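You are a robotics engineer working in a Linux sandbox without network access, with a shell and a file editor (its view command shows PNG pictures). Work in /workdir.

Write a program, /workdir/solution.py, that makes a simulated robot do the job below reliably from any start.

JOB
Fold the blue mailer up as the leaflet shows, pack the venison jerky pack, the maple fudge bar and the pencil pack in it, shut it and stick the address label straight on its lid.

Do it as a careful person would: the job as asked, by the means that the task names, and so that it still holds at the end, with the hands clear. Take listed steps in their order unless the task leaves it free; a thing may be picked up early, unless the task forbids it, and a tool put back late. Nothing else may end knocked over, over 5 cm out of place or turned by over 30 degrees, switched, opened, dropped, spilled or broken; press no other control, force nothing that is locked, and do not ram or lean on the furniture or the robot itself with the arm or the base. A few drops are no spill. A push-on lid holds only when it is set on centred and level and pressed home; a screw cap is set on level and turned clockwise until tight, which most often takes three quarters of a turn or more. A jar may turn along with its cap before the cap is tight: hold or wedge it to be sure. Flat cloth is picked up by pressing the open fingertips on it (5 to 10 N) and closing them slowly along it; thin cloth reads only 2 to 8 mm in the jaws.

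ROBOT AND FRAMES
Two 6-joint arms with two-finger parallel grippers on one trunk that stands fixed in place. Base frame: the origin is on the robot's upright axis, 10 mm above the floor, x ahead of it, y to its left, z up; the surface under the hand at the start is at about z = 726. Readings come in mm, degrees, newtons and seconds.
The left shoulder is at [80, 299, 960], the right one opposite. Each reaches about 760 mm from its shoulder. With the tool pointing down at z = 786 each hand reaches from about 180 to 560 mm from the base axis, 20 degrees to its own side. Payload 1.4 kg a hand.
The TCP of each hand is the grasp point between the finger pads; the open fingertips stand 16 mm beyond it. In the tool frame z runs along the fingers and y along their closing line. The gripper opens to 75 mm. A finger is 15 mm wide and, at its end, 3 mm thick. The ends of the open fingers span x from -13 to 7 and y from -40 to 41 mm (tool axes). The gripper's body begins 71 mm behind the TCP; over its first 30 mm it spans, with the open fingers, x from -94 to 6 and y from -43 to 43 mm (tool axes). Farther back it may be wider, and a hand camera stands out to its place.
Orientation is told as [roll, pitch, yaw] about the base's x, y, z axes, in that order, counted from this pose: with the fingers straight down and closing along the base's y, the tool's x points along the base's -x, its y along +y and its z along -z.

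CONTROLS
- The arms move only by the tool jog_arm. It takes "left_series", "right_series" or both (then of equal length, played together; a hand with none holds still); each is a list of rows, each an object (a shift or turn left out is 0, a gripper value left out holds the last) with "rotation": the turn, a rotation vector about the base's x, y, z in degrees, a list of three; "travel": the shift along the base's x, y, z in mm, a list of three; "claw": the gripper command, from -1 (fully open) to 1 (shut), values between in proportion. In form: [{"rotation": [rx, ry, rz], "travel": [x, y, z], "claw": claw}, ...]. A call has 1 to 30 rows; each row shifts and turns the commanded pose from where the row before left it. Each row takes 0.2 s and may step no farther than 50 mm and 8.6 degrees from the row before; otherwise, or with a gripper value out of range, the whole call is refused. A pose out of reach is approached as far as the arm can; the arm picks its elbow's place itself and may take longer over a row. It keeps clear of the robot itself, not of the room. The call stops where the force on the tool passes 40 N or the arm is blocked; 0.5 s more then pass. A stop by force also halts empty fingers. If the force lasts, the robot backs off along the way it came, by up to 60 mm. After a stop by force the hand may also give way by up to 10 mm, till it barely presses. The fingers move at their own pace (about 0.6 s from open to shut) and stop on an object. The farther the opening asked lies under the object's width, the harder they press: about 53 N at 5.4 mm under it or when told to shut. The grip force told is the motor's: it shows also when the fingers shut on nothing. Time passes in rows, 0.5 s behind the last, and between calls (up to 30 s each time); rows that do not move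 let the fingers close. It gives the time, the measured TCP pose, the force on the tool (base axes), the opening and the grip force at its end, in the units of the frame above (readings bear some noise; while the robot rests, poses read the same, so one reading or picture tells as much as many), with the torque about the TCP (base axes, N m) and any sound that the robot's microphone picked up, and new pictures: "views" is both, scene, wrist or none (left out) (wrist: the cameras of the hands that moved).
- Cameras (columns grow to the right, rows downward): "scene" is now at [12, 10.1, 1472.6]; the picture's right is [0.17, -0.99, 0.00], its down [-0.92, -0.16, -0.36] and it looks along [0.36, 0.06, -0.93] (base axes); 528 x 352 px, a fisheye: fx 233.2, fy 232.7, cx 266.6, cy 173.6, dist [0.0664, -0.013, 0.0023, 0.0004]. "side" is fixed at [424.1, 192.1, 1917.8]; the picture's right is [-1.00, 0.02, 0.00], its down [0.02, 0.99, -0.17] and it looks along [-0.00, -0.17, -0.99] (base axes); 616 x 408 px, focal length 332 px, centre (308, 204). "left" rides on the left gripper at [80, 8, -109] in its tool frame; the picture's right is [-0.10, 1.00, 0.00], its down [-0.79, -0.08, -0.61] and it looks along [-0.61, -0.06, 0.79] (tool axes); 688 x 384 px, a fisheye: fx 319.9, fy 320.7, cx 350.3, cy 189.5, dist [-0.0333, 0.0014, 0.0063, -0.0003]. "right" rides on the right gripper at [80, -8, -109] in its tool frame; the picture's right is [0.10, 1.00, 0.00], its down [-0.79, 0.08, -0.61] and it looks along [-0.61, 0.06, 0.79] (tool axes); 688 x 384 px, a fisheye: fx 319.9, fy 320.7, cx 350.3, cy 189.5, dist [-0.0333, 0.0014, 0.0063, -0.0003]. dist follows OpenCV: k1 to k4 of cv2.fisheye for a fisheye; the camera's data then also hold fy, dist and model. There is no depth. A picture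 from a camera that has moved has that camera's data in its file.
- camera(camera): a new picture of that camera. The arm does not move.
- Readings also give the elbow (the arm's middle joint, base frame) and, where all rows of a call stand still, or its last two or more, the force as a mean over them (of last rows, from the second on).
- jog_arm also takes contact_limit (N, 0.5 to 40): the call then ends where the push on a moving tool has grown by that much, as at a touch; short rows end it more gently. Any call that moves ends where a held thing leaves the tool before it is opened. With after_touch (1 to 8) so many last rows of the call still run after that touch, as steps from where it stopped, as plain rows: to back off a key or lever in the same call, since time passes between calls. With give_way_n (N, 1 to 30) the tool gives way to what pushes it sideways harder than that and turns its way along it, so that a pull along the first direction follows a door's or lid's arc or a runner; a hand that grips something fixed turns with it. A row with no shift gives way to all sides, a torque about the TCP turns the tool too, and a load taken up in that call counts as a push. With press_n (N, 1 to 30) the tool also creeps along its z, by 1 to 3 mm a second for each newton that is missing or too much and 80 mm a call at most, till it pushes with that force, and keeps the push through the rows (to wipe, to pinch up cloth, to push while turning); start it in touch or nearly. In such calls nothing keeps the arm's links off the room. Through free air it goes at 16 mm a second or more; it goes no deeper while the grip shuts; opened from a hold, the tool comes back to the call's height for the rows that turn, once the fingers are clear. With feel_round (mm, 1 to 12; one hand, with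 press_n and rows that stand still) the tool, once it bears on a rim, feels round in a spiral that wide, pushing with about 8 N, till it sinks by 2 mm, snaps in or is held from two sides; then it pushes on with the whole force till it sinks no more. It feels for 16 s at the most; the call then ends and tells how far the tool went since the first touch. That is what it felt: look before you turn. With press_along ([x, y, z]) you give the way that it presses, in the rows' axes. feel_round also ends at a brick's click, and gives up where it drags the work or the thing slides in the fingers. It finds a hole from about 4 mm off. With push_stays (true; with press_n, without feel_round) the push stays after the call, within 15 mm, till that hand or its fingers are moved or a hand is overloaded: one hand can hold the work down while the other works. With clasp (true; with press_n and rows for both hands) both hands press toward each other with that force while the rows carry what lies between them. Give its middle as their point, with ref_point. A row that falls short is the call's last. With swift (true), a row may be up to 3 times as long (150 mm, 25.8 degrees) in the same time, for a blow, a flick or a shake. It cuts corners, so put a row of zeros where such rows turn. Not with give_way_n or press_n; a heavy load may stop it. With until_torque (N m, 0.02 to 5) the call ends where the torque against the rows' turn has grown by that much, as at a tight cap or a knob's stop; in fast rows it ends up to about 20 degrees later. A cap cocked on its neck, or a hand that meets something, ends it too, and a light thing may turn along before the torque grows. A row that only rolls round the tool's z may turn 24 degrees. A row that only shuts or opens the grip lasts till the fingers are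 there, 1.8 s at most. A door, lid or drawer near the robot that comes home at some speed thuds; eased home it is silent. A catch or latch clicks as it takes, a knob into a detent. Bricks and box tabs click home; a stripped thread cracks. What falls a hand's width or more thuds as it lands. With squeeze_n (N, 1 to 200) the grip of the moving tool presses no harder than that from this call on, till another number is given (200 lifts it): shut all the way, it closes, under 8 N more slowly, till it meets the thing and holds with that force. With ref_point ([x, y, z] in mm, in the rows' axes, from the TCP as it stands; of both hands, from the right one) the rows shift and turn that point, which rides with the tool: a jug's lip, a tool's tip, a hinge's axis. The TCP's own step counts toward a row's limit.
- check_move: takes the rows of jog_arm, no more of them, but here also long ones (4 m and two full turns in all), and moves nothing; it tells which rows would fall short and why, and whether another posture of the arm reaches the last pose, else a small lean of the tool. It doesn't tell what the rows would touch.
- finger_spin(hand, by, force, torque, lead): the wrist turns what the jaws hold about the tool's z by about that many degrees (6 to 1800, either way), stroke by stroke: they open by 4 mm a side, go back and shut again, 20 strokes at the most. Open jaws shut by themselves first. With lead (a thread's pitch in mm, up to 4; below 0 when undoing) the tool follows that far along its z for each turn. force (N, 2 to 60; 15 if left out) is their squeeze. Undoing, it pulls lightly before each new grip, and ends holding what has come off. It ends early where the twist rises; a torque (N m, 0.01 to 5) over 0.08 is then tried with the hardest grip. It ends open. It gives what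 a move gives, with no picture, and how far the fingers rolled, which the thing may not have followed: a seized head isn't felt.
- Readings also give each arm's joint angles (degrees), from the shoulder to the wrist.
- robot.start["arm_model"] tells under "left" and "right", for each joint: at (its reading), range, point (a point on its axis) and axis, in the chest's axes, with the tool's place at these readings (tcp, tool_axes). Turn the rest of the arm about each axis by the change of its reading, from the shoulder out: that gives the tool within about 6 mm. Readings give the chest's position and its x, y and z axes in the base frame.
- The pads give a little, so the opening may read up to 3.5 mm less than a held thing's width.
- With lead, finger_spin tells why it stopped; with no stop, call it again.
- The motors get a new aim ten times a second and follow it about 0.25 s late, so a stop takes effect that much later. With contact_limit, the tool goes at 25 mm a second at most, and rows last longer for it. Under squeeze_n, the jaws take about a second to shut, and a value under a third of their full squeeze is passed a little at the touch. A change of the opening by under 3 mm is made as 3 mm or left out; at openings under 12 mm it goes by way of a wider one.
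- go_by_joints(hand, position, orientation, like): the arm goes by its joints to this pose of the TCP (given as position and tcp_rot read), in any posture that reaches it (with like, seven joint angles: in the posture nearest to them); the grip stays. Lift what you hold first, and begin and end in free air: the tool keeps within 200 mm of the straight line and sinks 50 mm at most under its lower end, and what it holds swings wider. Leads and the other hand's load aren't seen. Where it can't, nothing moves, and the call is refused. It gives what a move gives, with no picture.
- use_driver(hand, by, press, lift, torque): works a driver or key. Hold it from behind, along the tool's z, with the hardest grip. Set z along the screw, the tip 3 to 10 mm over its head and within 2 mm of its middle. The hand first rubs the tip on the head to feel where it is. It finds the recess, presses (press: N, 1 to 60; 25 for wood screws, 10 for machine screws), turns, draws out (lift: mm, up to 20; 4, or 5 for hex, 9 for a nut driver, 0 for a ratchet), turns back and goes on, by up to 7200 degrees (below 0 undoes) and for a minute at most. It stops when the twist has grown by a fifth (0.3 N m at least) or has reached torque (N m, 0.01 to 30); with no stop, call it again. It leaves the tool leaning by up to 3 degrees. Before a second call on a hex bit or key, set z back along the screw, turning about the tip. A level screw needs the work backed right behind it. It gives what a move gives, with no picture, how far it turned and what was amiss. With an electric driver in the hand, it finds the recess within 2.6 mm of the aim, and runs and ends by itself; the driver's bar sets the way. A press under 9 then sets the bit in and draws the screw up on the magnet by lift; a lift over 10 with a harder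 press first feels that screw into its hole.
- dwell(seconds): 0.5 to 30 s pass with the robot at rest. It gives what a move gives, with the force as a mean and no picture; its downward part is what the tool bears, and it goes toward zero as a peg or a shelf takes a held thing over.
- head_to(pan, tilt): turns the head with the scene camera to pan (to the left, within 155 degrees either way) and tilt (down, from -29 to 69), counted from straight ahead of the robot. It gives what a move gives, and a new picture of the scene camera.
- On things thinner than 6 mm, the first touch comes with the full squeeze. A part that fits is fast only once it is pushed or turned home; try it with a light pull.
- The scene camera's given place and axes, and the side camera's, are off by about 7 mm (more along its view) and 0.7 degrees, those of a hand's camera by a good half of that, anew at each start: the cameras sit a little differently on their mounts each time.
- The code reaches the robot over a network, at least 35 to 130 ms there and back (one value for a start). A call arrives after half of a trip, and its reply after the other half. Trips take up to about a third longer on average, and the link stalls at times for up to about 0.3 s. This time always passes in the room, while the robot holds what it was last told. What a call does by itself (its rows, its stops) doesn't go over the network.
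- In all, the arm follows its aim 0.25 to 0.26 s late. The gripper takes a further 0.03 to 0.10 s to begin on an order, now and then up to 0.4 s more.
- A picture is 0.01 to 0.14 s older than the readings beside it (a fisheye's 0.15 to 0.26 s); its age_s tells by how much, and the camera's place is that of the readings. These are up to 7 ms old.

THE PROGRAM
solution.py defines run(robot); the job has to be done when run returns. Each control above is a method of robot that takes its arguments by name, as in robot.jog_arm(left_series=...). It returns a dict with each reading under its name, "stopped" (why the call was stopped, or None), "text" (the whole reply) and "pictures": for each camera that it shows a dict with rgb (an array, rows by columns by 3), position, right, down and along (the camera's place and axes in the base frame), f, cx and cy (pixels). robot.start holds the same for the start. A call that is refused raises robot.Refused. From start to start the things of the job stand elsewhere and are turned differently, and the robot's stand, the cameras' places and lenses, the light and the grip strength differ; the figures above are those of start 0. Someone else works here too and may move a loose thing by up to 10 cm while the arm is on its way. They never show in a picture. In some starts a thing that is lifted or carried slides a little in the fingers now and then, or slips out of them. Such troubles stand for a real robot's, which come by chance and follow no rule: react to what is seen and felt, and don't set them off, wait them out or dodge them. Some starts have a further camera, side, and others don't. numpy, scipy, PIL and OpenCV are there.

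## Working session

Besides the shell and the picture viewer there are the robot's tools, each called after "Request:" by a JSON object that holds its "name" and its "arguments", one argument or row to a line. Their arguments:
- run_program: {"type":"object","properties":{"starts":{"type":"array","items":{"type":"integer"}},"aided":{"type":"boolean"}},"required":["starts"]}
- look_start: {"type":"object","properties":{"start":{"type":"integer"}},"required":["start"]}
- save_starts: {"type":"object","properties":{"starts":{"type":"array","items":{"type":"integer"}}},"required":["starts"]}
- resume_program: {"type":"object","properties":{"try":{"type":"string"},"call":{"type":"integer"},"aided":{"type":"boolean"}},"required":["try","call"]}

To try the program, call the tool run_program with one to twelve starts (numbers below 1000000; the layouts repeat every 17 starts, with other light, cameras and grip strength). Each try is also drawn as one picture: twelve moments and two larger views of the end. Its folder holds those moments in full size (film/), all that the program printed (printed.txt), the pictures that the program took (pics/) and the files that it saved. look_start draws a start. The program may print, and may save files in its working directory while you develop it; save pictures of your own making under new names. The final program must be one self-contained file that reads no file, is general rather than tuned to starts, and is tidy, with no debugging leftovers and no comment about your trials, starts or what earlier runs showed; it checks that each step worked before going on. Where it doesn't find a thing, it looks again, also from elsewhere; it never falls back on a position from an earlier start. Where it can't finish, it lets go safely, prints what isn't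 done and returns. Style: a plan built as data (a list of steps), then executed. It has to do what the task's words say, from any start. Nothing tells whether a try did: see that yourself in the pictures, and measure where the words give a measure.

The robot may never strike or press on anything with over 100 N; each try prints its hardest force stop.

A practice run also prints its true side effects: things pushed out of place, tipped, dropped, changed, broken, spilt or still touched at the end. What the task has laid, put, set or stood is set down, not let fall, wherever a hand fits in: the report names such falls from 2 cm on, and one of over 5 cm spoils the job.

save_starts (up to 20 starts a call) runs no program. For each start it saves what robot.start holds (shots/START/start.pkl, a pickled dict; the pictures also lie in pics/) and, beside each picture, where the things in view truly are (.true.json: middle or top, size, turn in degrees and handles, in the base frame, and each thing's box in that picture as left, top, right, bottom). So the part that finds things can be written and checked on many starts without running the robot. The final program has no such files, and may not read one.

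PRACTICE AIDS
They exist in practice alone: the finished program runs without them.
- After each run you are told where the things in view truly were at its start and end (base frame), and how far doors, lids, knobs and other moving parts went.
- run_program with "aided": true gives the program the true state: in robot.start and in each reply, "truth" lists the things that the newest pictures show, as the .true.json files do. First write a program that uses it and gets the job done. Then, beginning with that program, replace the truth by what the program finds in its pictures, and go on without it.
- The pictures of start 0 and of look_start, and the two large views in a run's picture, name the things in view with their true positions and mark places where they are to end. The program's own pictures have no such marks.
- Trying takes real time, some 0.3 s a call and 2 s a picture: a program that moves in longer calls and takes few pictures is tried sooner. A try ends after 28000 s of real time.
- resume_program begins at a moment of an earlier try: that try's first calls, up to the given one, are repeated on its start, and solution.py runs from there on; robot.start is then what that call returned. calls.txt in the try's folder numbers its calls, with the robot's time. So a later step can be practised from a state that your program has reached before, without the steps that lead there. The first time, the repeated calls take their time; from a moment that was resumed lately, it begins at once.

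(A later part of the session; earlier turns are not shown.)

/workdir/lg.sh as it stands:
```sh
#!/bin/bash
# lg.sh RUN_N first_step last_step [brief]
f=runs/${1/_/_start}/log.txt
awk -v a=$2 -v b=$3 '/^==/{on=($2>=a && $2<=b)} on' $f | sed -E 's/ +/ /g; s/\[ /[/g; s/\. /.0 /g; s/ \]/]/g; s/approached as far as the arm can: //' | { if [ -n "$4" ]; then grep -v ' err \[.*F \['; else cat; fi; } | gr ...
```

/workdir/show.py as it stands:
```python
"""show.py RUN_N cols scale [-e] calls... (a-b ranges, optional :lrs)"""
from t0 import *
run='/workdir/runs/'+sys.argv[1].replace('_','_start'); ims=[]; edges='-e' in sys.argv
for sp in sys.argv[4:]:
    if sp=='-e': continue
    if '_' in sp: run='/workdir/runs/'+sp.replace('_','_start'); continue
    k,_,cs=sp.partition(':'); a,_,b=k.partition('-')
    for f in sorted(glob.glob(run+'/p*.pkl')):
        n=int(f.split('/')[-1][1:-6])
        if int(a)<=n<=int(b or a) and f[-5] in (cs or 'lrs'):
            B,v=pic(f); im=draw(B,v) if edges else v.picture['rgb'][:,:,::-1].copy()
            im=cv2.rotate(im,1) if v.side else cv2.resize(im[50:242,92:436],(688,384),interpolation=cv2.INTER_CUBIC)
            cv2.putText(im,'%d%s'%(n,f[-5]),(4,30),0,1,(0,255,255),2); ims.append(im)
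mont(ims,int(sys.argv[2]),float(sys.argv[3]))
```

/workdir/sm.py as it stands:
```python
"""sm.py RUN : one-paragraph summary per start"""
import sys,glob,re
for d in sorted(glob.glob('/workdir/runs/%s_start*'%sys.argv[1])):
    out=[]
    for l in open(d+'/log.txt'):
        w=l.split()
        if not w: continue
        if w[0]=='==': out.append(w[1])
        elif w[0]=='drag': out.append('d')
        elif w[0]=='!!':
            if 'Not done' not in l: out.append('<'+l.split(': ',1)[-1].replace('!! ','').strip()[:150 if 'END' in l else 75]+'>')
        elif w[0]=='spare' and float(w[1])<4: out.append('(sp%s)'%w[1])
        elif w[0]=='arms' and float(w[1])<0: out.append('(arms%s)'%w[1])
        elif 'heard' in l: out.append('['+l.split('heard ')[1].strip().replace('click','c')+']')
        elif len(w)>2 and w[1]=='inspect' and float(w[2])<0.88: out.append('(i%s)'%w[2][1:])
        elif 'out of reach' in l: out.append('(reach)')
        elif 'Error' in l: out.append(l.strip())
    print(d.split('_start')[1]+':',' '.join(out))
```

Request:
{"name": "run_program", "arguments": {
  "starts": [8,9,10,11,16],
  "aided": true
}}

```text
start 8: the program ran to its end; ended at 691 s after 356 calls; force stops 0; side effects: camp box right inner is still touched; picture: runs/075_start8/film.png
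truly, at the start (base frame, mm): blue mailer middle [438.0, -55.0, 743.0], turned -113.0 degrees; venison jerky pack middle [423.0, 403.0, 754.0], turned 164.0 degrees; blue mailer inside top [442.0, -56.0, 745.0], turned -113.0 degrees; maple fudge bar middle [398.0, 327.0, 754.0], turned 162.0 degrees; pencil pack middle [373.0, 250.0, 754.0], turned 160.0 degrees; address label middle [449.0, -411.0, 817.0], turned -120.0 degrees; label feeder middle [484.0, -431.0, 779.0], turned -120.0 degrees; blue mailer left front ear middle [399.0, 94.0, 743.0], turned to -0.0 degrees (shut 90.0, open 0.0); blue mailer right inner wall middle [354.0, -251.0, 743.0], turned to 0.0 degrees (shut 90.0, open 0.0); blue mailer right wall top middle [369.0, -215.0, 743.0], turned to 0.0 degrees (shut 90.0, open 0.0); blue mailer front wall middle [351.0, -17.0, 743.0], turned to 0.0 degrees (shut 90.0, open 0.0); treat tray middle [398.0, 327.0, 746.0], turned 162.0 degrees; blue mailer left outer wall middle [491.0, 70.0, 743.0], turned to -0.0 degrees (shut 90.0, open 0.0); blue mailer left wall top middle [507.0, 106.0, 743.0], turned to 0.0 degrees (shut 90.0, open 0.0); blue mailer left inner wall middle [522.0, 142.0, 743.0], turned to 0.0 degrees (shut 90.0, open 0.0); blue mailer right outer wall middle [385.0, -179.0, 743.0], turned to -0.0 degrees (shut 90.0, open 0.0)
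truly, at the end (base frame, mm): blue mailer middle [289.0, 132.0, 790.0], turned -132.0 degrees; venison jerky pack middle [419.0, 402.0, 754.0], turned 161.0 degrees; blue mailer inside top [292.0, 130.0, 788.0], turned -132.0 degrees; maple fudge bar middle [391.0, 327.0, 754.0], turned 159.0 degrees; pencil pack middle [362.0, 253.0, 754.0], turned 158.0 degrees; address label middle [449.0, -411.0, 817.0], turned -120.0 degrees; blue mailer left front ear middle [349.0, 206.0, 857.0], turned to 83.7 degrees (shut 90.0, open 0.0); blue mailer left inner wall middle [432.0, 291.0, 799.0], turned to 0.3 degrees (shut 90.0, open 0.0); blue mailer left wall top middle [405.0, 262.0, 797.0], turned to 0.1 degrees (shut 90.0, open 0.0); blue mailer left outer wall middle [379.0, 233.0, 795.0], turned to 0.9 degrees (shut 90.0, open 0.0); treat tray middle [391.0, 327.0, 746.0], turned 159.0 degrees; blue mailer right inner wall middle [187.0, -44.0, 824.0], turned to 1.5 degrees (shut 90.0, open 0.0); blue mailer right lid wing middle [343.0, -66.0, 744.0], turned to 1.3 degrees (shut 90.0, open 0.0); blue mailer front wall middle [266.0, 149.0, 865.0], turned to 68.5 degrees (shut 90.0, open 0.0); blue mailer right wall top middle [198.0, -9.0, 811.0], turned to 1.7 degrees (shut 90.0, open 0.0); blue mailer right back ear middle [282.0, 9.0, 771.0], turned to 84.8 degrees (shut 90.0, open 0.0)
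truly, parts that move: blue mailer left front ear turns from 90 (shut) to 0 (open) degrees: -0 at the start, -20.1 to 143.5 on the way, 83.7 at the end; blue mailer right inner wall turns from 90 (shut) to 0 (open) degrees: 0 at the start, 0 to 1.6 on the way, 1.5 at the end; blue mailer right wall top turns from 90 (shut) to 0 (open) degrees: 0 at the start, 0 to 1.7 on the way, 1.7 at the end; blue mailer front wall turns from 90 (shut) to 0 (open) degrees: 0 at the start, 0 to 143.9 on the way, 68.5 at the end; blue mailer left outer wall turns from 90 (shut) to 0 (open) degrees: -0 at the start, -0 to 1 on the way, 0.9 at the end; blue mailer left wall top turns from 90 (shut) to 0 (open) degrees: 0 at the start, 0 to 0.6 on the way, 0.1 at the end; blue mailer left inner wall turns from 90 (shut) to 0 (open) degrees: 0 at the start, 0 to 0.8 on the way, 0.3 at the end; blue mailer right outer wall turns from 90 (shut) to 0 (open) degrees: -0 at the start, -0 to 49.6 on the way, 49.6 at the end

start 9: the program ran to its end; ended at 1074 s after 527 calls; force stops 0; side effects: none; picture: runs/075_start9/film.png
truly, at the start (base frame, mm): blue mailer middle [424.0, -51.0, 746.0], turned -81.0 degrees; venison jerky pack middle [502.0, 323.0, 757.0], turned -91.0 degrees; blue mailer inside top [428.0, -50.0, 748.0], turned -81.0 degrees; maple fudge bar middle [582.0, 319.0, 757.0], turned -93.0 degrees; pencil pack middle [662.0, 315.0, 757.0], turned -95.0 degrees; address label middle [437.0, -420.0, 820.0], turned -116.0 degrees; label feeder middle [474.0, -438.0, 782.0], turned -116.0 degrees; blue mailer right inner wall middle [459.0, -262.0, 746.0], turned to 0.0 degrees (shut 90.0, open 0.0); blue mailer right front ear middle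 [351.0, -186.0, 746.0], turned to -0.0 degrees (shut 90.0, open 0.0); blue mailer right wall top middle [452.0, -223.0, 746.0], turned to 0.0 degrees (shut 90.0, open 0.0); blue mailer right outer wall middle [446.0, -184.0, 746.0], turned to -0.0 degrees (shut 90.0, open 0.0); blue mailer left inner wall middle [390.0, 160.0, 746.0], turned to 0.0 degrees (shut 90.0, open 0.0); treat tray middle [582.0, 319.0, 749.0], turned -93.0 degrees; blue mailer front wall middle [330.0, -66.0, 746.0], turned to 0.0 degrees (shut 90.0, open 0.0); blue mailer left wall top middle [396.0, 122.0, 746.0], turned to 0.0 degrees (shut 90.0, open 0.0); blue mailer right back ear middle [537.0, -155.0, 746.0], turned to 0.0 degrees (shut 90.0, open 0.0)
truly, at the end (base frame, mm): blue mailer middle [451.0, 29.0, 746.0], turned -75.0 degrees; venison jerky pack middle [458.0, 38.0, 756.0], turned 104.0 degrees; blue mailer inside top [455.0, 30.0, 748.0], turned -75.0 degrees; maple fudge bar middle [459.0, 32.0, 772.0], turned -75.0 degrees; pencil pack middle [462.0, 35.0, 788.0], turned -76.0 degrees; address label middle [454.0, 10.0, 819.0], turned -75.0 degrees; blue mailer left wall top middle [427.0, 121.0, 819.0], turned to 90.8 degrees (shut 90.0, open 0.0); blue mailer right wall top middle [476.0, -63.0, 819.0], turned to 91.8 degrees (shut 90.0, open 0.0); blue mailer right front ear middle [444.0, -71.0, 782.0], turned to 89.5 degrees (shut 90.0, open 0.0); blue mailer left outer wall middle [426.0, 125.0, 783.0], turned to 89.6 degrees (shut 90.0, open 0.0); blue mailer left back ear middle [458.0, 129.0, 781.0], turned to 89.5 degrees (shut 90.0, open 0.0); blue mailer left lid wing middle [430.0, 114.0, 790.0], turned to 89.2 degrees (shut 90.0, open 0.0); blue mailer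 left inner wall middle [428.0, 118.0, 783.0], turned to 88.6 degrees (shut 90.0, open 0.0); blue mailer left front ear middle [395.0, 113.0, 782.0], turned to 89.5 degrees (shut 90.0, open 0.0); blue mailer right outer wall middle [477.0, -66.0, 783.0], turned to 89.6 degrees (shut 90.0, open 0.0); blue mailer right lid wing middle [476.0, -55.0, 790.0], turned to 89.2 degrees (shut 90.0, open 0.0)
truly, parts that move: blue mailer right inner wall turns from 90 (shut) to 0 (open) degrees: 0 at the start, 0 to 107.4 on the way, 87.6 at the end; blue mailer right front ear turns from 90 (shut) to 0 (open) degrees: -0 at the start, -22.2 to 143.7 on the way, 89.5 at the end; blue mailer right wall top turns from 90 (shut) to 0 (open) degrees: 0 at the start, 0 to 99.2 on the way, 91.8 at the end; blue mailer right outer wall turns from 90 (shut) to 0 (open) degrees: -0 at the start, -0 to 90.3 on the way, 89.6 at the end; blue mailer left inner wall turns from 90 (shut) to 0 (open) degrees: 0 at the start, 0 to 110.4 on the way, 88.6 at the end; blue mailer front wall turns from 90 (shut) to 0 (open) degrees: 0 at the start, 0 to 144.7 on the way, 89.4 at the end; blue mailer left wall top turns from 90 (shut) to 0 (open) degrees: 0 at the start, 0 to 93.2 on the way, 90.8 at the end; blue mailer right back ear turns from 90 (shut) to 0 (open) degrees: 0 at the start, 0 to 145.1 on the way, 89.5 at the end

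start 10: the program ran to its end; ended at 831 s after 423 calls; force stops 0; side effects: none; picture: runs/075_start10/film.png
truly, at the start (base frame, mm): blue mailer middle [439.0, -34.0, 728.0], turned -80.0 degrees; venison jerky pack middle [525.0, 415.0, 739.0], turned 120.0 degrees; blue mailer inside top [443.0, -33.0, 730.0], turned -80.0 degrees; maple fudge bar middle [454.0, 378.0, 739.0], turned 118.0 degrees; pencil pack middle [383.0, 341.0, 739.0], turned 116.0 degrees; address label middle [376.0, -412.0, 802.0], turned -98.0 degrees; label feeder middle [416.0, -418.0, 764.0], turned -98.0 degrees; blue mailer left inner wall middle [404.0, 177.0, 728.0], turned to 0.0 degrees (shut 90.0, open 0.0); blue mailer left wall top middle [410.0, 139.0, 728.0], turned to 0.0 degrees (shut 90.0, open 0.0); blue mailer left front ear middle [326.0, 70.0, 728.0], turned to -0.0 degrees (shut 90.0, open 0.0); blue mailer left outer wall middle [417.0, 99.0, 728.0], turned to -0.0 degrees (shut 90.0, open 0.0); blue mailer right inner wall middle [475.0, -245.0, 728.0], turned to 0.0 degrees (shut 90.0, open 0.0); treat tray middle [454.0, 378.0, 731.0], turned 118.0 degrees; blue mailer right wall top middle [469.0, -206.0, 728.0], turned to 0.0 degrees (shut 90.0, open 0.0); blue mailer left back ear middle [512.0, 102.0, 728.0], turned to 0.0 degrees (shut 90.0, open 0.0); blue mailer right front ear middle [367.0, -169.0, 728.0], turned to -0.0 degrees (shut 90.0, open 0.0)
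truly, at the end (base frame, mm): blue mailer middle [471.0, -30.0, 728.0], turned -87.0 degrees; venison jerky pack middle [478.0, -24.0, 738.0], turned -87.0 degrees; blue mailer inside top [475.0, -30.0, 730.0], turned -87.0 degrees; maple fudge bar middle [478.0, -23.0, 754.0], turned -87.0 degrees; address label middle [465.0, -56.0, 801.0], turned -88.0 degrees; label feeder middle [416.0, -418.0, 764.0], turned -98.0 degrees; blue mailer left wall top middle [466.0, 65.0, 802.0], turned to 89.6 degrees (shut 90.0, open 0.0); blue mailer right wall top middle [476.0, -125.0, 801.0], turned to 91.5 degrees (shut 90.0, open 0.0); treat tray middle [454.0, 378.0, 731.0], turned 118.0 degrees; blue mailer left front ear middle [433.0, 63.0, 764.0], turned to 89.5 degrees (shut 90.0, open 0.0); blue mailer right front ear middle [443.0, -127.0, 764.0], turned to 89.5 degrees (shut 90.0, open 0.0); blue mailer left outer wall middle [466.0, 69.0, 765.0], turned to 89.6 degrees (shut 90.0, open 0.0); blue mailer left lid wing middle [468.0, 58.0, 772.0], turned to 88.8 degrees (shut 90.0, open 0.0); blue mailer right outer wall middle [476.0, -128.0, 765.0], turned to 89.6 degrees (shut 90.0, open 0.0); blue mailer left inner wall middle [466.0, 62.0, 766.0], turned to 90.2 degrees (shut 90.0, open 0.0); blue mailer right lid wing middle [477.0, -117.0, 772.0], turned to 89.2 degrees (shut 90.0, open 0.0)
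truly, parts that move: blue mailer left inner wall turns from 90 (shut) to 0 (open) degrees: 0 at the start, 0 to 109.2 on the way, 90.2 at the end; blue mailer left wall top turns from 90 (shut) to 0 (open) degrees: 0 at the start, 0 to 91.3 on the way, 89.6 at the end; blue mailer left front ear turns from 90 (shut) to 0 (open) degrees: -0 at the start, -68 to 142.9 on the way, 89.5 at the end; blue mailer left outer wall turns from 90 (shut) to 0 (open) degrees: -0 at the start, -0 to 90.3 on the way, 89.6 at the end; blue mailer right inner wall turns from 90 (shut) to 0 (open) degrees: 0 at the start, 0 to 105.8 on the way, 87.9 at the end; blue mailer right wall top turns from 90 (shut) to 0 (open) degrees: 0 at the start, 0 to 98.9 on the way, 91.5 at the end; blue mailer left back ear turns from 90 (shut) to 0 (open) degrees: 0 at the start, 0 to 149.1 on the way, 89.5 at the end; blue mailer right front ear turns from 90 (shut) to 0 (open) degrees: -0 at the start, -68 to 143.3 on the way, 89.5 at the end

start 11: the program ran to its end; ended at 925 s after 466 calls; force stops 0; side effects: none; picture: runs/075_start11/film.png
truly, at the start (base frame, mm): blue mailer middle [352.0, -4.0, 727.0], turned -89.0 degrees; venison jerky pack middle [437.0, 415.0, 738.0], turned -109.0 degrees; blue mailer inside top [356.0, -4.0, 729.0], turned -89.0 degrees; maple fudge bar middle [512.0, 386.0, 738.0], turned -111.0 degrees; pencil pack middle [586.0, 357.0, 738.0], turned -113.0 degrees; address label middle [381.0, -385.0, 801.0], turned -88.0 degrees; blue mailer front wall middle [256.0, -6.0, 727.0], turned to 0.0 degrees (shut 90.0, open 0.0); blue mailer right front ear middle [260.0, -127.0, 727.0], turned to -0.0 degrees (shut 90.0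, open 0.0); blue mailer left front ear middle [255.0, 116.0, 727.0], turned to -0.0 degrees (shut 90.0, open 0.0); blue mailer right outer wall middle [354.0, -139.0, 727.0], turned to -0.0 degrees (shut 90.0, open 0.0); blue mailer left outer wall middle [349.0, 131.0, 727.0], turned to -0.0 degrees (shut 90.0, open 0.0); blue mailer right wall top middle [355.0, -179.0, 727.0], turned to 0.0 degrees (shut 90.0, open 0.0); blue mailer back wall middle [447.0, -2.0, 727.0], turned to -0.0 degrees (shut 90.0, open 0.0); blue mailer right back ear middle [448.0, -123.0, 727.0], turned to 0.0 degrees (shut 90.0, open 0.0); blue mailer left wall top middle [348.0, 171.0, 727.0], turned to 0.0 degrees (shut 90.0, open 0.0); blue mailer right inner wall middle [356.0, -218.0, 727.0], turned to 0.0 degrees (shut 90.0, open 0.0)
truly, at the end (base frame, mm): blue mailer middle [487.0, -14.0, 727.0], turned -75.0 degrees; venison jerky pack middle [494.0, -11.0, 737.0], turned 104.0 degrees; blue mailer inside top [491.0, -13.0, 729.0], turned -75.0 degrees; maple fudge bar middle [494.0, -12.0, 753.0], turned 104.0 degrees; pencil pack middle [492.0, -10.0, 769.0], turned 104.0 degrees; address label middle [487.0, -39.0, 800.0], turned -75.0 degrees; label feeder middle [422.0, -384.0, 763.0], turned -88.0 degrees; blue mailer left wall top middle [463.0, 78.0, 800.0], turned to 93.2 degrees (shut 90.0, open 0.0); blue mailer right wall top middle [511.0, -106.0, 800.0], turned to 91.5 degrees (shut 90.0, open 0.0); blue mailer left outer wall middle [462.0, 81.0, 764.0], turned to 89.7 degrees (shut 90.0, open 0.0); blue mailer right front ear middle [479.0, -114.0, 763.0], turned to 89.5 degrees (shut 90.0, open 0.0); blue mailer left front ear middle [431.0, 70.0, 763.0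], turned to 89.5 degrees (shut 90.0, open 0.0); blue mailer left lid wing middle [466.0, 71.0, 771.0], turned to 88.9 degrees (shut 90.0, open 0.0); blue mailer left inner wall middle [464.0, 75.0, 764.0], turned to 86.5 degrees (shut 90.0, open 0.0); blue mailer left back ear middle [494.0, 86.0, 762.0], turned to 89.5 degrees (shut 90.0, open 0.0); treat tray middle [512.0, 386.0, 730.0], turned -111.0 degrees
truly, parts that move: blue mailer front wall turns from 90 (shut) to 0 (open) degrees: 0 at the start, 0 to 158.4 on the way, 89.3 at the end; blue mailer right front ear turns from 90 (shut) to 0 (open) degrees: -0 at the start, -68.6 to 143.3 on the way, 89.5 at the end; blue mailer left front ear turns from 90 (shut) to 0 (open) degrees: -0 at the start, -68.6 to 143.3 on the way, 89.5 at the end; blue mailer right outer wall turns from 90 (shut) to 0 (open) degrees: -0 at the start, -0 to 90.3 on the way, 89.6 at the end; blue mailer left outer wall turns from 90 (shut) to 0 (open) degrees: -0 at the start, -0 to 90.3 on the way, 89.7 at the end; blue mailer right wall top turns from 90 (shut) to 0 (open) degrees: 0 at the start, 0 to 99.1 on the way, 91.5 at the end; blue mailer back wall turns from 90 (shut) to 0 (open) degrees: -0 at the start, -0.1 to 92.3 on the way, 91 at the end; blue mailer right back ear turns from 90 (shut) to 0 (open) degrees: 0 at the start, 0 to 145.5 on the way, 89.5 at the end

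start 16: the program ran to its end; ended at 634 s after 313 calls; force stops 0; side effects: camp box right roll is still touched; camp box right inner is still touched; picture: runs/075_start16/film.png
truly, at the start (base frame, mm): blue mailer middle [315.0, -69.0, 738.0], turned -73.0 degrees; venison jerky pack middle [536.0, 314.0, 749.0], turned 75.0 degrees; blue mailer inside top [319.0, -68.0, 740.0], turned -73.0 degrees; maple fudge bar middle [460.0, 337.0, 749.0], turned 73.0 degrees; pencil pack middle [383.0, 360.0, 749.0], turned 71.0 degrees; address label middle [352.0, -402.0, 812.0], turned -104.0 degrees; blue mailer front wall middle [224.0, -98.0, 738.0], turned to 0.0 degrees (shut 90.0, open 0.0); blue mailer left front ear middle [189.0, 19.0, 738.0], turned to -0.0 degrees (shut 90.0, open 0.0); blue mailer left outer wall middle [275.0, 60.0, 738.0], turned to -0.0 degrees (shut 90.0, open 0.0); blue mailer back wall middle [406.0, -41.0, 738.0], turned to -0.0 degrees (shut 90.0, open 0.0); blue mailer left wall top middle [263.0, 98.0, 738.0], turned to 0.0 degrees (shut 90.0, open 0.0); blue mailer right front ear middle [261.0, -213.0, 738.0], turned to -0.0 degrees (shut 90.0, open 0.0); blue mailer left back ear middle [369.0, 75.0, 738.0], turned to 0.0 degrees (shut 90.0, open 0.0); blue mailer right outer wall middle [355.0, -198.0, 738.0], turned to -0.0 degrees (shut 90.0, open 0.0); blue mailer left inner wall middle [251.0, 135.0, 738.0], turned to 0.0 degrees (shut 90.0, open 0.0); blue mailer right back ear middle [441.0, -157.0, 738.0], turned to 0.0 degrees (shut 90.0, open 0.0)
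truly, at the end (base frame, mm): blue mailer middle [281.0, 205.0, 792.0], turned -136.0 degrees; venison jerky pack middle [536.0, 314.0, 749.0], turned 75.0 degrees; blue mailer inside top [284.0, 202.0, 790.0], turned -136.0 degrees; maple fudge bar middle [461.0, 338.0, 749.0], turned 73.0 degrees; pencil pack middle [383.0, 360.0, 749.0], turned 71.0 degrees; address label middle [352.0, -402.0, 812.0], turned -104.0 degrees; blue mailer left front ear middle [351.0, 272.0, 856.0], turned to 83.4 degrees (shut 90.0, open 0.0); blue mailer left outer wall middle [380.0, 297.0, 797.0], turned to 2.8 degrees (shut 90.0, open 0.0); blue mailer left wall top middle [410.0, 323.0, 799.0], turned to 0.6 degrees (shut 90.0, open 0.0); blue mailer front wall middle [264.0, 221.0, 867.0], turned to 70.8 degrees (shut 90.0, open 0.0); blue mailer left inner wall middle [440.0, 349.0, 802.0], turned to 0.4 degrees (shut 90.0, open 0.0); blue mailer left back ear middle [405.0, 216.0, 777.0], turned to 86.1 degrees (shut 90.0, open 0.0); treat tray middle [460.0, 337.0, 741.0], turned 73.0 degrees; blue mailer right lid wing middle [317.0, 3.0, 743.0], turned to 1.2 degrees (shut 90.0, open 0.0); blue mailer right inner wall middle [176.0, 37.0, 835.0], turned to 1.1 degrees (shut 90.0, open 0.0); blue mailer right front ear middle [209.0, 138.0, 852.0], turned to 83.3 degrees (shut 90.0, open 0.0)
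truly, parts that move: blue mailer front wall turns from 90 (shut) to 0 (open) degrees: 0 at the start, 0 to 148.4 on the way, 70.8 at the end; blue mailer left front ear turns from 90 (shut) to 0 (open) degrees: -0 at the start, -32.9 to 143 on the way, 83.4 at the end; blue mailer left outer wall turns from 90 (shut) to 0 (open) degrees: -0 at the start, -0 to 2.9 on the way, 2.8 at the end; blue mailer back wall turns from 90 (shut) to 0 (open) degrees: -0 at the start, -0 to 92.3 on the way, 44.3 at the end; blue mailer left wall top turns from 90 (shut) to 0 (open) degrees: 0 at the start, 0 to 0.6 on the way, 0.6 at the end; blue mailer right front ear turns from 90 (shut) to 0 (open) degrees: -0 at the start, -32.9 to 143.5 on the way, 83.3 at the end; blue mailer left back ear turns from 90 (shut) to 0 (open) degrees: 0 at the start, 0 to 148.1 on the way, 86.1 at the end; blue mailer right outer wall turns from 90 (shut) to 0 (open) degrees: -0 at the start, -0 to 54.8 on the way, 35.6 at the end
```

```bash
cd /workdir && python3 sm.py 075
```

```text
10: 0 1 d 2 3 4 5 6 7 8 9 [c, c] 11 [c, c] 13 14 15 16 d 17 18 20 <END t831 clicks 2 ven[-5, 7, 10] y0 t0 map[-6, 7, 26] y0 t0 pen[-6, 5, 42] y0 t0 add[25, -7, 73] y-1 t2>
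11: 0 1 2 d 3 4 5 6 7 8 9 [c, c] 11 [c, c] 13 14 15 <the left hand does not hold the pencil pack> 15 <the pencil pack is not where it was> 15 16 d (sp3) 17 18 18 20 <END t925 clicks 2 ven[-1, 7, 10] y-1 t0 map[0, 7, 26] y-1 t0 pen[-2, 5, 42] y-1 t0 add[24, -6, 73] y0 t2>
16: 0 1 d 2 3 d 4 d 5 6 7 8 9 d <settle left 286 [-7.6  1.5 -0.5]> <the mailer does not look as it should> <the mailer does not look as it should> <the mailer does not look as it should> <the mailer does not look as it should> <halt>
8: 0 1 1 2 3 d 4 5 6 7 d 8 9 d d d d <settle left 329 [-7.4  1.7 -2.1]> <the mailer does not look as it should> <the mailer does not look as it should> <the mailer does not look as it should> <the mailer does not look as it should> <halt>
9: 0 1 d 2 3 4 5 6 7 8 9 d [c, c] 11 [c, c] 13 14 15 15 15 15 15 15 (reach) 16 d (sp3) 17 17 18 18 20 <END t1074 clicks 2 ven[-6, 9, 10] y-1 t0 map[0, 8, 26] y0 t0 pen[-2, 12, 42] y-1 t0 add[19, -2, 73] y0 t2>
```

```bash
cd /workdir && ./lg.sh 075_16 9 9 | head -50; echo; ./lg.sh 075_8 9 9 b | head -60
```

```text
== 9 fold the back wall and the left wall call 232 t457
 drag to [358.1 -12.3 735.9] -90
 236 peek [344.7 -1.0 735.9 -90.9] err [-2.3 0.0 -2.1 0.1] fit 0.83
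 237 t468 l [-149.5 -2.0 7.1] err [0.5 -2.0 -0.9] F [-2.2 -3.9 0.6] g 0.0
 237 t468 r [148.9 -2.1 7.2] err [-1.1 -2.1 -0.8] F [-0.3 1.1 -0.5] g 0.0
 238 blue[359, -14, 738] y-91 t0
 238 t472 l [-135.7 12.9 1.6] err [1.8 0.6 -6.4] F [1.7 4.0 7.4] g 0.0
 238 t472 r [165.0 19.4 -0.1] err [2.6 2.0 -8.1] F [2.0 4.2 9.7] g 0.0
 239 blue[359, -14, 739] y-91 t0
 239 t473 l [-136.6 11.8 43.4] err [0.9 -0.5 -9.6] F [-0.2 0.5 -1.3] g 0.0
 239 t473 r [164.0 17.6 41.8] err [1.6 0.2 -11.2] F [0.6 0.5 -2.4] g 0.0
 247 inspect 0.94 [357.0 -13.5 735.9 -90.8] err [-2.0 0.5 -2.1 0.2] fit 0.96
 spare 10 lying 15
 249 peek [355.9 -14.5 735.9 -91.0] err [-3.1 -0.5 -2.1 0.0] fit 0.95
 250 t488 l [-94.9 97.7 31.0] err [0.1 2.9 0.7] F [-1.6 -4.1 1.6] g 34.0
 251 blue[360, -16, 739] y-91 t0 lbe=90
 251 t490 l [-95.9 98.0 31.5] err [-0.9 3.2 1.2] F [-2.4 -4.9 -0.2] g 2.0
 252 t491 l [-95.9 98.0 31.5] err [-0.9 3.2 1.2] F [-2.3 -5.5 0.6] g 2.0
 253 blue[361, -16, 738] y-91 t0 bw=56
 253 t494 l [-93.8 56.5 50.9] err [1.2 1.5 3.6] F [-1.4 -1.7 8.4] g 2.0
 254 blue[362, -16, 738] y-91 t0
 255 peek [358.6 -16.5 735.9 -90.7] err [-3.4 -0.5 -1.1 0.3] fit 0.93
 256 t499 r [94.7 55.9 47.2] err [-0.3 0.9 -0.2] F [0.8 -2.7 0.2] g 34.0
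 257 rbe=90
 257 t501 r [94.8 57.5 46.6] err [-0.2 2.5 -0.8] F [2.5 -4.5 0.7] g 2.0
 258 t502 r [94.8 57.5 46.6] err [-0.2 2.5 -0.8] F [1.9 -3.5 1.4] g 2.0
 259 blue[362, -16, 739] y-91 t0 lbe=86
 259 t505 l [-95.0 39.2 102.0] err [-0.0 0.7 -0.3] F [0.2 0.1 -2.8] g 30.0
 260 blue[366, -17, 739] y-94 t0 rbe=88 l=-8 bw=92
 260 t508 r [95.2 28.2 36.7] err [0.2 -0.1 1.0] F [-1.3 1.5 5.2] g 2.0
 261 blue[377, -12, 739] y-100 t0 rbe=81
 262 blue[376, -9, 766] y-99 t22 row=4 bw=70
 262 t513 r [97.2 26.2 80.1] err [2.2 -2.0 -0.6] F [-0.8 1.1 -1.7] g 2.0
 263 blue[376, -9, 739] y-101 t0 row=0 bw=87
 263 t516 l [-230.1 -6.8 15.4] err [-1.1 -2.8 -2.6] F [-0.9 1.1 -2.1] g 0.0
 263 t516 r [92.6 31.8 39.3] err [-2.4 -0.2 0.5] F [3.7 -6.8 15.8] g 2.1
 265 peek [374.2 -10.1 735.9 -100.1] err [-1.8 -1.1 -2.1 0.9] l 1/-8 fit 0.97
 266 blue[376, -9, 738] y-100 t0 l=-2
 266 t522 l [-82.5 -4.0 127.6] err [-0.1 -0.0 -1.0] F [-1.5 -2.7 1.5] g 0.0
 267 t525 l [-72.0 -4.8 118.3] err [0.0 -0.8 -1.2] F [-0.6 0.2 0.9] g 0.0
 268 t531 l [-93.4 -6.4 90.5] err [0.3 -2.4 -2.0] F [-0.5 0.3 1.4] g 75.0
 269 t532 l [-80.7 -6.1 68.0] err [-0.4 -2.1 -1.2] F [-1.5 -1.0 2.6] g 75.0
 270 blue[377, -9, 739] y-100 t0 rbe=89 bw=92
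 270 t534 r [91.2 29.5 37.0] err [-3.8 0.6 0.8] F [-0.4 -3.4 15.4] g 2.0
 271 blue[377, -10, 739] y-101 t0 lfe=86
 271 t537 l [-83.1 -2.8 14.0] err [0.9 1.2 -1.0] F [-1.4 -1.8 1.5] g 32.1
 272 blue[377, -10, 740] y-100 t1 lfe=91 lbe=91
 272 t540 l [-93.1 -5.6 14.4] err [2.9 -1.6 0.4] F [-3.6 0.2 3.8] g 2.4
 273 blue[377, -10, 738] y-100 t0
 273 t543 l [-89.1 -48.2 76.7] err [4.0 3.0 -1.9] F [-0.1 -1.1 16.2] g 3.5

== 9 fold the back wall and the left wall call 230 t441
 drag to [356.5 -85.9 740.0] -90
 234 peek [355.7 -79.9 740.0 -96.5] err [-1.3 -0.9 -2.0 0.5] fit 0.68
 236 blue[355, -87, 743] y-92 t0
 245 inspect 0.95 [354.1 -88.5 740.0 -91.9] err [-0.9 -1.5 -2.0 0.1] fit 0.97
 drag to [356.1 -86.4 740.0] -90
 249 peek [354.1 -88.0 740.0 -91.9] err [-0.9 -1.0 -2.0 0.1] fit 0.63
 260 inspect 0.94 [354.1 -88.4 740.0 -91.9] err [-0.9 -1.4 -2.0 0.1] fit 0.97
 drag to [359.7 -83.7 740.0] -89
 264 peek [354.2 -87.8 740.0 -91.8] err [-0.8 -0.8 -2.0 0.2] fit 0.63
 266 blue[357, -86, 743] y-91 t0
 275 inspect 0.94 [355.7 -87.8 740.0 -91.2] err [-1.3 -1.8 -2.0 -0.2] fit 0.97
 drag to [357.8 -85.7 740.0] -89
 279 peek [355.5 -87.1 740.0 -91.1] err [-1.5 -1.1 -2.0 -0.1] fit 0.64
 290 inspect 0.94 [356.4 -87.4 740.0 -91.0] err [-0.6 -1.4 -2.0 -0.0] fit 0.97
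 spare 4 lying 31
 292 peek [356.5 -88.1 740.0 -91.2] err [-0.5 -2.1 -2.0 -0.2] fit 0.96
 294 blue[357, -87, 743] y-91 t0 lbe=90
 296 blue[357, -88, 743] y-92 t0 bw=55
 298 peek [356.1 -88.9 740.0 -91.2] err [-0.9 -0.9 -2.0 0.8] fit 0.92
 300 blue[357, -88, 743] y-91 t0 rbe=90
 302 lbe=86
 303 blue[359, -88, 743] y-93 t0 l=-8 bw=92
 304 blue[372, -84, 743] y-100 t0 rbe=82
 305 blue[373, -81, 771] y-99 t22 row=3 bw=69 l=-1
 306 blue[366, -85, 743] y-97 t0 rbe=84 row=0 bw=86
 308 peek [365.2 -87.4 740.0 -97.1] err [-0.8 -2.4 -2.0 -0.1] fit 0.97
 313 blue[366, -85, 744] y-97 t0 rbe=89 bw=91
 314 blue[366, -85, 743] y-97 t0 lfe=86 fw=81
 315 blue[367, -85, 744] y-98 t1 lfe=92 lbe=92
 316 blue[367, -86, 743] y-98 t0
 317 lfe=85 lbe=86
 318 blue[366, -89, 745] y-97 t1 rbe=91 lfe=92 lbe=94
 319 blue[367, -89, 743] y-97 t0 lbe=92
 320 blue[367, -90, 743] y-97 t0 lfe=80 lbe=86
 321 blue[368, -89, 743] y-98 t0 lfe=90 lbe=90
 322 lfe=86 lbe=87
 323 lfe=83
 324 blue[367, -90, 744] y-98 t0 lfe=91 lbe=92
 325 blue[367, -90, 743] y-98 t0 lfe=90 lbe=90
 326 lfe=82 lbe=86
 328 blue[367, -85, 772] y-101 t29 rbe=85
 329 blue[269, 50, 833] y-149 t56 lfe=106 fw=60
!! settle left 329 [-7.4 1.7 -2.1]
 331 bw=48
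 335 blue[264, 153, 834] y-149 t55 bw=46 row=50
 335 inspect 1.00 [266.5 76.6 740.0 -150.8] err [2.5 -76.4 -93.0 -1.8] fw 81/62 bw 1/46 lfe 82/108 lbe 77/86 low 29/-0 rfe 91/84 rbe 82/85 row -0/50 fit 0.25
!! fold the back wall and the left wall: the mailer does not look as it should
 336 penc[362, 253, 754] y158 t0 blue[288, 134, 790] y-132 t45 lfe=84 fw=68 bw=44
 337 blue[288, 133, 790] y-132 t45
 338 riw=2
 342 inspect 1.00 [276.1 143.2 740.0 -132.5] err [-11.9 10.2 -49.0 -0.5] fw 90/68 bw 0/44 lbe 89/86 low 6/1 rfe 101/83 row -0/50 fit 0.43
!! fold the back wall and the left wall: the mailer does not look as it should
 349 blue[289, 133, 790] y-132 t45
 349 inspect 1.00 [276.3 143.5 740.0 -132.3] err [-12.7 10.5 -49.0 -0.3] fw 79/68 bw 0/44 lbe 89/86 low 6/1 rbe 81/85 row -0/50 fit 0.44
!! fold the back wall and the left wall: the mailer does not look as it should
 352 blue[289, 132, 790] y-132 t45
 356 inspect 1.00 [277.0 143.1 740.0 -132.0] err [-12.0 11.1 -49.0 -0.0] fw 83/68 bw 1/44 lbe 89/86 low 6/1 rbe 81/85 row -0/50 fit 0.43
!! fold the back wall and the left wall: the mailer does not look as it should
!! halt
```

```bash
cd /workdir && for r in 075_10 075_11 075_9 072_7 071_5 074_3; do echo $r; ./lg.sh $r 9 9 b | grep -A5 -m1 'bw=9[0-9]' | cut -c1-110; done; python3 show.py 075_16 2 0.8 264-265
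```

```text
075_10
 215 blue[400, -25, 729] y-93 t0 rbe=87 l=-9 bw=92
 217 blue[400, -22, 756] y-93 t21 row=4 bw=71 l=-2
 218 blue[403, -35, 729] y-93 t0 rbe=91 liw=5 row=0 lwt=6 bw=87 low=5
 220 peek [397.8 -35.9 726.4 -92.3] err [-5.2 -0.9 -1.6 0.7] fw 93/90 lwt 1/6 liw 1/5 rbe 82/91 fit 0.93
 221 blue[403, -34, 728] y-93 t0 liw=10 lwt=13 low=90
 222 liw=16 lwt=21 lfe=90
075_11
 215 blue[386, 36, 728] y-91 t1 rbe=87 l=-7 bw=92
 216 blue[385, 36, 728] y-90 t1
 217 blue[382, 37, 753] y-89 t20 row=3 bw=72 l=-0
 218 blue[388, 24, 727] y-89 t0 rbe=91 liw=5 row=0 lwt=6 bw=88 low=5
 220 peek [384.6 23.5 725.0 -89.0] err [-3.4 -0.5 -1.0 0.0] lwt 1/6 liw 1/5 rbe 82/91 fit 0.93
 221 blue[389, 25, 727] y-90 t0 liw=10 lwt=12 low=90
075_9
 230 blue[395, 2, 746] y-90 t0 l=-10 bw=92
 231 penc[667, 318, 757] y-94 t0 mapl[587, 320, 757] y-92 t0 veni[507, 323, 757] y-90 t0 blue[397, 2, 746] y-9
 232 blue[398, 4, 774] y-90 t21 row=4 bw=71 l=-1
 233 blue[400, -8, 746] y-91 t0 rbe=92 liw=6 row=0 lwt=6 bw=87 low=5
 235 peek [397.0 -8.1 744.7 -90.4] err [-3.0 -0.1 -0.3 0.6] lwt 1/6 liw 1/6 rbe 80/92 fit 0.93
 236 blue[399, -7, 746] y-90 t0 liw=10 lwt=12 llw=-2 low=90
072_7
 242 blue[367, -66, 727] y-96 t0 rbe=88 l=-9 bw=92
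 244 blue[368, -64, 754] y-95 t21 row=3 bw=71 l=-1
 245 blue[370, -75, 727] y-95 t0 rbe=91 liw=5 row=0 lwt=6 bw=88 low=5
 247 peek [366.3 -74.9 724.6 -95.5] err [-3.7 0.1 -1.4 -0.5] fw 94/90 lwt 1/6 liw 1/5 rbe 83/91 fit 0.93
 248 blue[370, -75, 727] y-96 t0 liw=10 lwt=12 low=89
 249 liw=15 lwt=18 lfe=90
071_5
 276 blue[376, -10, 742] y-93 t0 rbe=88 l=-8 bw=92
 277 blue[379, -9, 742] y-94 t0
 279 blue[379, -6, 769] y-93 t22 row=4 bw=71 l=-2
 280 blue[381, -22, 742] y-93 t0 rbe=91 liw=6 row=0 lwt=6 bw=88 low=5
 282 peek [377.2 -18.5 740.0 -93.0] err [-3.8 3.5 -1.0 -0.0] low 8/5 lwt 1/6 liw 1/6 rbe 81/91 fit 0.93
 283 blue[380, -20, 742] y-94 t0 liw=10 lwt=12 llw=-1 low=89
074_3
 215 blue[399, 13, 737] y-93 t0 rbe=87 l=-8 bw=92
 216 blue[398, 13, 737] y-93 t0
 217 blue[395, 14, 762] y-92 t19 row=3 bw=72 l=-1
 218 blue[401, 0, 737] y-91 t0 rbe=92 liw=6 row=0 lwt=6 bw=88 low=5
 220 peek [395.4 0.0 734.1 -91.4] err [-5.6 0.0 -1.9 -0.4] lbe 83/86 low 8/5 lwt 1/6 liw 1/6 rbe 81/92 fit 0.9
 221 blue[400, 2, 737] y-91 t0 liw=11 lwt=13 low=90
```

View /workdir/v/a.png

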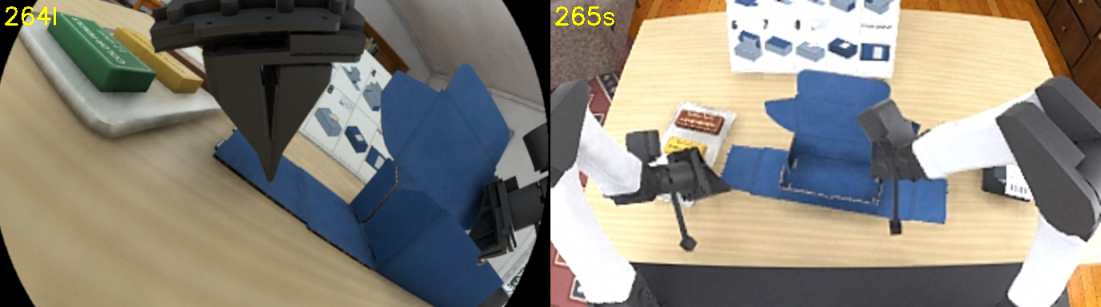

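```bash
cd /workdir && ./lg.sh 075_11 15 15 | head -24 | cut -c1-120; echo; ./lg.sh 075_9 15 15 b | cut -c1-130 | grep -v -E 'spot (addre|venis|maple)|spare|inspect'
```

```text
== 15 pack the pencil pack call 303 t585
 spare 100 lying 152
 305 spot penci l [-2.7 -0.4 -0.3]
 306 t592 l [-20.5 -0.5 58.7] err [0.0 -0.5 -0.7] F [-0.8 -0.7 0.9] g 67.8
 307 spot penci l [-3.7 1.6 -0.3]
 308 penc[525, 371, 738] y-111 t0
 308 t594 l [0.2 -1.9 2.7] err [0.2 -1.9 -0.3] F [-0.9 0.9 1.7] g 67.8
 309 t599 l [-335.6 193.5 6.3] err [0.9 1.9 -0.7] F [0.3 0.9 1.0] g 0.0
 310 t600 l [-335.6 193.5 6.3] err [0.9 1.9 -0.7] F [-0.0 0.8 1.2] g 0.0
!! pack the pencil pack: the left hand does not hold the pencil pack
 311 t601 l [-335.6 193.5 6.3] err [0.9 1.9 -0.7] F [0.0 -0.6 0.8] g 0.0
 312 t603 l [-354.7 585.8 800.9] err [0.9 0.7 -0.4] F [-1.1 7.1 -0.7] g 0.0
 318 inspect 0.94 [385.6 22.8 725.0 -91.1] err [-1.4 -1.2 -1.0 -0.1] riw 90/87 fit 0.96
== 15 pack the pencil pack call 318 t612
 spare 100 lying 152
 320 spot penci l [-2.7 0.7 -0.3]
!! pack the pencil pack: the pencil pack is not where it was
 321 t619 l [-301.3 176.2 118.3] err [0.1 1.3 -1.5] F [-1.0 -0.0 -0.1] g 75.0
 327 inspect 0.94 [385.6 22.9 725.0 -91.0] err [-1.4 -1.1 -1.0 -0.0] riw 90/87 fit 0.97
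== 15 pack the pencil pack call 327 t628
 spare 95 lying 152
 329 spot penci l [-3.1 2.3 -0.3]
 330 t635 l [-8.4 1.7 61.8] err [2.0 1.7 -0.3] F [0.8 0.1 1.5] g 68.4
 331 spot penci l [-3.7 2.5 -0.0]

== 15 pack the pencil pack call 317 t605
 319 penc[658, 319, 757] y-89 t0
 322 spot penci s [-1.2 -1.6 -1.6]
== 15 pack the pencil pack call 328 t634
 330 penc[649, 321, 757] y-82 t0
 333 spot penci s [0.7 -1.6 -4.1]
== 15 pack the pencil pack call 339 t662
 341 penc[642, 322, 757] y-78 t0
 344 spot penci s [-0.3 -0.3 -4.9]
== 15 pack the pencil pack call 350 t691
 352 penc[640, 323, 757] y-77 t0
 355 spot penci s [-2.6 -2.3 -2.9]
== 15 pack the pencil pack call 361 t720
 363 penc[636, 323, 757] y-75 t0
 366 spot penci s [-1.9 -2.4 -2.3]
== 15 pack the pencil pack call 372 t749
 374 spot penci l [-0.3 1.3 -0.5]
 376 spot penci l [-1.2 -0.0 -0.4]
 378 penc[638, 323, 758] y-76 t0
 380 penc[610, 354, 860] y-76 t0
 381 penc[188, 161, 1355] y-125 t65 ["left hand out of reach, row 23 (row 23: the arm can't take that pose from this posture; shor
 382 penc[389, 24, 877] y-92 t3
 384 peek [398.7 -7.2 744.7 -91.2] err [0.7 -1.2 -0.3 -0.2] riw 90/87 fit 0.96
 385 penc[409, -3, 793] y-92 t3
 386 penc[409, -4, 788] y-92 t0
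```

```bash
cd /workdir && ./lg.sh 075_9 15 15 | grep -E '^ (318|319|329|330|37[3-9]|38[0-3]) ' | cut -c1-150; grep -A3 -m1 "== 13" runs/06*_start4/log.txt | tail -5 | cut -c1-200; python3 show.py 075_9 2 0.8 322-322 374-374; ./lg.sh 075_9 17 18 b | cut -c1-140;  ./lg.sh 075_11 18 18 b | cut -c1-140
```

```text
 319 penc[658, 319, 757] y-89 t0
 319 t615 l [0.7 126.6 69.3] err [0.7 1.4 -0.1] F [0.6 -4.0 -0.8] g 40.0
 330 penc[649, 321, 757] y-82 t0
 330 t643 l [2.2 125.2 68.0] err [2.2 0.0 -1.4] F [-0.2 -4.1 -1.8] g 40.0
 374 spot penci l [-0.3 1.3 -0.5]
 375 t753 l [18.6 9.3 64.8] err [-1.9 -0.5 1.3] F [0.3 2.2 0.7] g 68.0
 376 spot penci l [-1.2 -0.0 -0.4]
 377 t755 l [-0.2 -1.4 10.5] err [-0.2 -1.4 2.5] F [1.4 8.5 0.4] g 68.0
 378 penc[638, 323, 758] y-76 t0
 378 t758 l [-337.6 234.7 13.1] err [-1.0 3.0 1.1] F [0.5 -5.0 -0.8] g 46.8
 379 t758 l [-337.6 234.7 13.1] err [-1.0 3.0 1.1] F [0.3 -5.4 0.2] g 46.8
 380 penc[610, 354, 860] y-76 t0
 380 t761 l [39.1 16.7 111.7] err [1.4 -1.3 1.9] F [0.0 -3.8 -2.2] g 46.8
 381 penc[188, 161, 1355] y-125 t65 ["left hand out of reach, row 23 (row 23: the arm can't take that pose from this posture; short by 26.0 mm and 3.0
 382 penc[389, 24, 877] y-92 t3
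--
runs/069_start4/log.txt:== 13 pack the venison jerky pack  call 356 t540
runs/069_start4/log.txt-   spare 85 lying 114
runs/069_start4/log.txt-   358 spot maple l [-2.   2.1 -0.2]
runs/069_start4/log.txt-   359 t545 l [11.6 11.2 64.9] err [ 1.2  1.  -1.3] F [-1.   1.6  1. ] g 63.5
== 17 crease the tuck flap call 429 t862
 spare 19 lying 122
 433 peek [427.5 23.7 744.7 -87.9] err [0.5 -2.3 -0.3 -0.9] fit 0.98
 435 blue[427, 25, 746] y-87 t0 tf=45 fw=91 l=87
 437 tf=24 l=69
 444 inspect 0.96 [427.1 23.9 744.7 -87.4] err [0.1 -1.1 -0.3 -0.4] fit 0.91
== 17 crease the tuck flap call 444 t892
 spare 20 lying 123
 448 peek [427.5 23.7 744.7 -87.8] err [0.5 -1.3 -0.3 -0.8] fit 0.98
 450 tf=45 l=87
 452 tf=24 l=69
 460 inspect 0.95 [427.0 23.8 744.7 -87.5] err [-0.0 -1.2 -0.3 -0.5] fit 0.91
== 18 tuck the flap in call 460 t927
 spare 54 lying 123
 464 peek [427.5 24.1 744.7 -87.8] err [0.5 -0.9 -0.3 -0.8] fit 0.97
 466 penc[446, 27, 788] y-83 t0 mapl[443, 25, 772] y-82 t0 veni[443, 30, 756] y97 t0 blue[436, 23, 746] y-83 t0 tf=92 l=58
 468 tf=101
 469 penc[457, 30, 788] y-86 t0 mapl[454, 28, 772] y-86 t0 veni[454, 34, 756] y94 t0 blue[446, 27, 746] y-86 t0 l=55
 470 penc[464, 39, 788] y-77 t0 mapl[462, 37, 772] y-76 t0 veni[461, 42, 756] y104 t0 blue[454, 34, 746] y-76 t0 l=65 tf=57
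 471 penc[464, 39, 788] y-76 t0 mapl[461, 37, 772] y-76 t0 veni[460, 43, 756] y104 t0 l=87 tf=46
 472 l=69
 478 inspect 0.93 [454.2 32.9 744.7 -75.6] err [0.2 -1.1 -0.3 0.4] fit 0.95
== 18 tuck the flap in call 478 t968
 spare 66 lying 105
 483 peek [454.4 32.2 744.7 -76.0] err [0.4 -1.8 -0.3 0.0] fit 0.98
 485 tf=112 l=50
 487 tf=113
 488 l=59
 489 penc[462, 35, 788] y-76 t0 mapl[459, 32, 772] y-75 t0 veni[459, 38, 756] y104 t0 blue[452, 30, 746] y-75 t0 l=63 tf=104 bw=89
 490 l=92 tf=88 bw=91
 497 inspect 0.94 [452.2 28.4 744.7 -75.1] err [0.2 -1.6 -0.3 -0.1] fit 0.95
== 18 tuck the flap in call 399 t773
 spare 33 lying 169
 403 peek [466.6 -23.7 725.0 -88.7] err [-1.4 -0.7 -1.0 -0.7] fit 0.97
 405 penc[481, -22, 769] y95 t0 mapl[484, -25, 753] y95 t0 veni[483, -24, 737] y96 t0 blue[476, -25, 727] y-84 t0 tf=94 l=57
 407 tf=102
 408 penc[494, -15, 769] y95 t0 mapl[496, -17, 753] y95 t0 veni[496, -16, 737] y96 t0 blue[489, -18, 727] y-84 t0 tf=104 l=54
 409 penc[494, -8, 769] y104 t0 mapl[497, -10, 753] y104 t0 veni[496, -9, 737] y104 t0 blue[489, -12, 727] y-76 t0 l=66 tf=56
 410 penc[493, -7, 769] y104 t0 mapl[496, -9, 753] y104 t0 veni[495, -8, 737] y104 t0 blue[488, -11, 727] y-75 t0 l=87 tf=43
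 411 tf=48 l=69
 417 inspect 0.96 [487.4 -11.2 725.0 -75.2] err [-0.6 -0.2 -1.0 -0.2] fit 0.97
== 18 tuck the flap in call 417 t816
 spare 61 lying 137
 422 peek [487.3 -12.4 725.0 -75.6] err [-0.7 -1.4 -1.0 -0.6] fit 0.99
 423 lwt=93
 424 tf=112 l=50
 426 tf=114
 427 l=60
 428 penc[492, -10, 769] y104 t0 mapl[494, -12, 753] y104 t0 veni[494, -11, 737] y104 t0 blue[487, -14, 727] y-75 t0 l=67 tf=103 bw=89
 429 l=91 tf=88
 436 inspect 0.96 [486.4 -14.8 725.0 -75.4] err [-0.6 -0.8 -1.0 -0.4] lwt 90/93 liw 90/86 riw 91/88 fit 0.96
```

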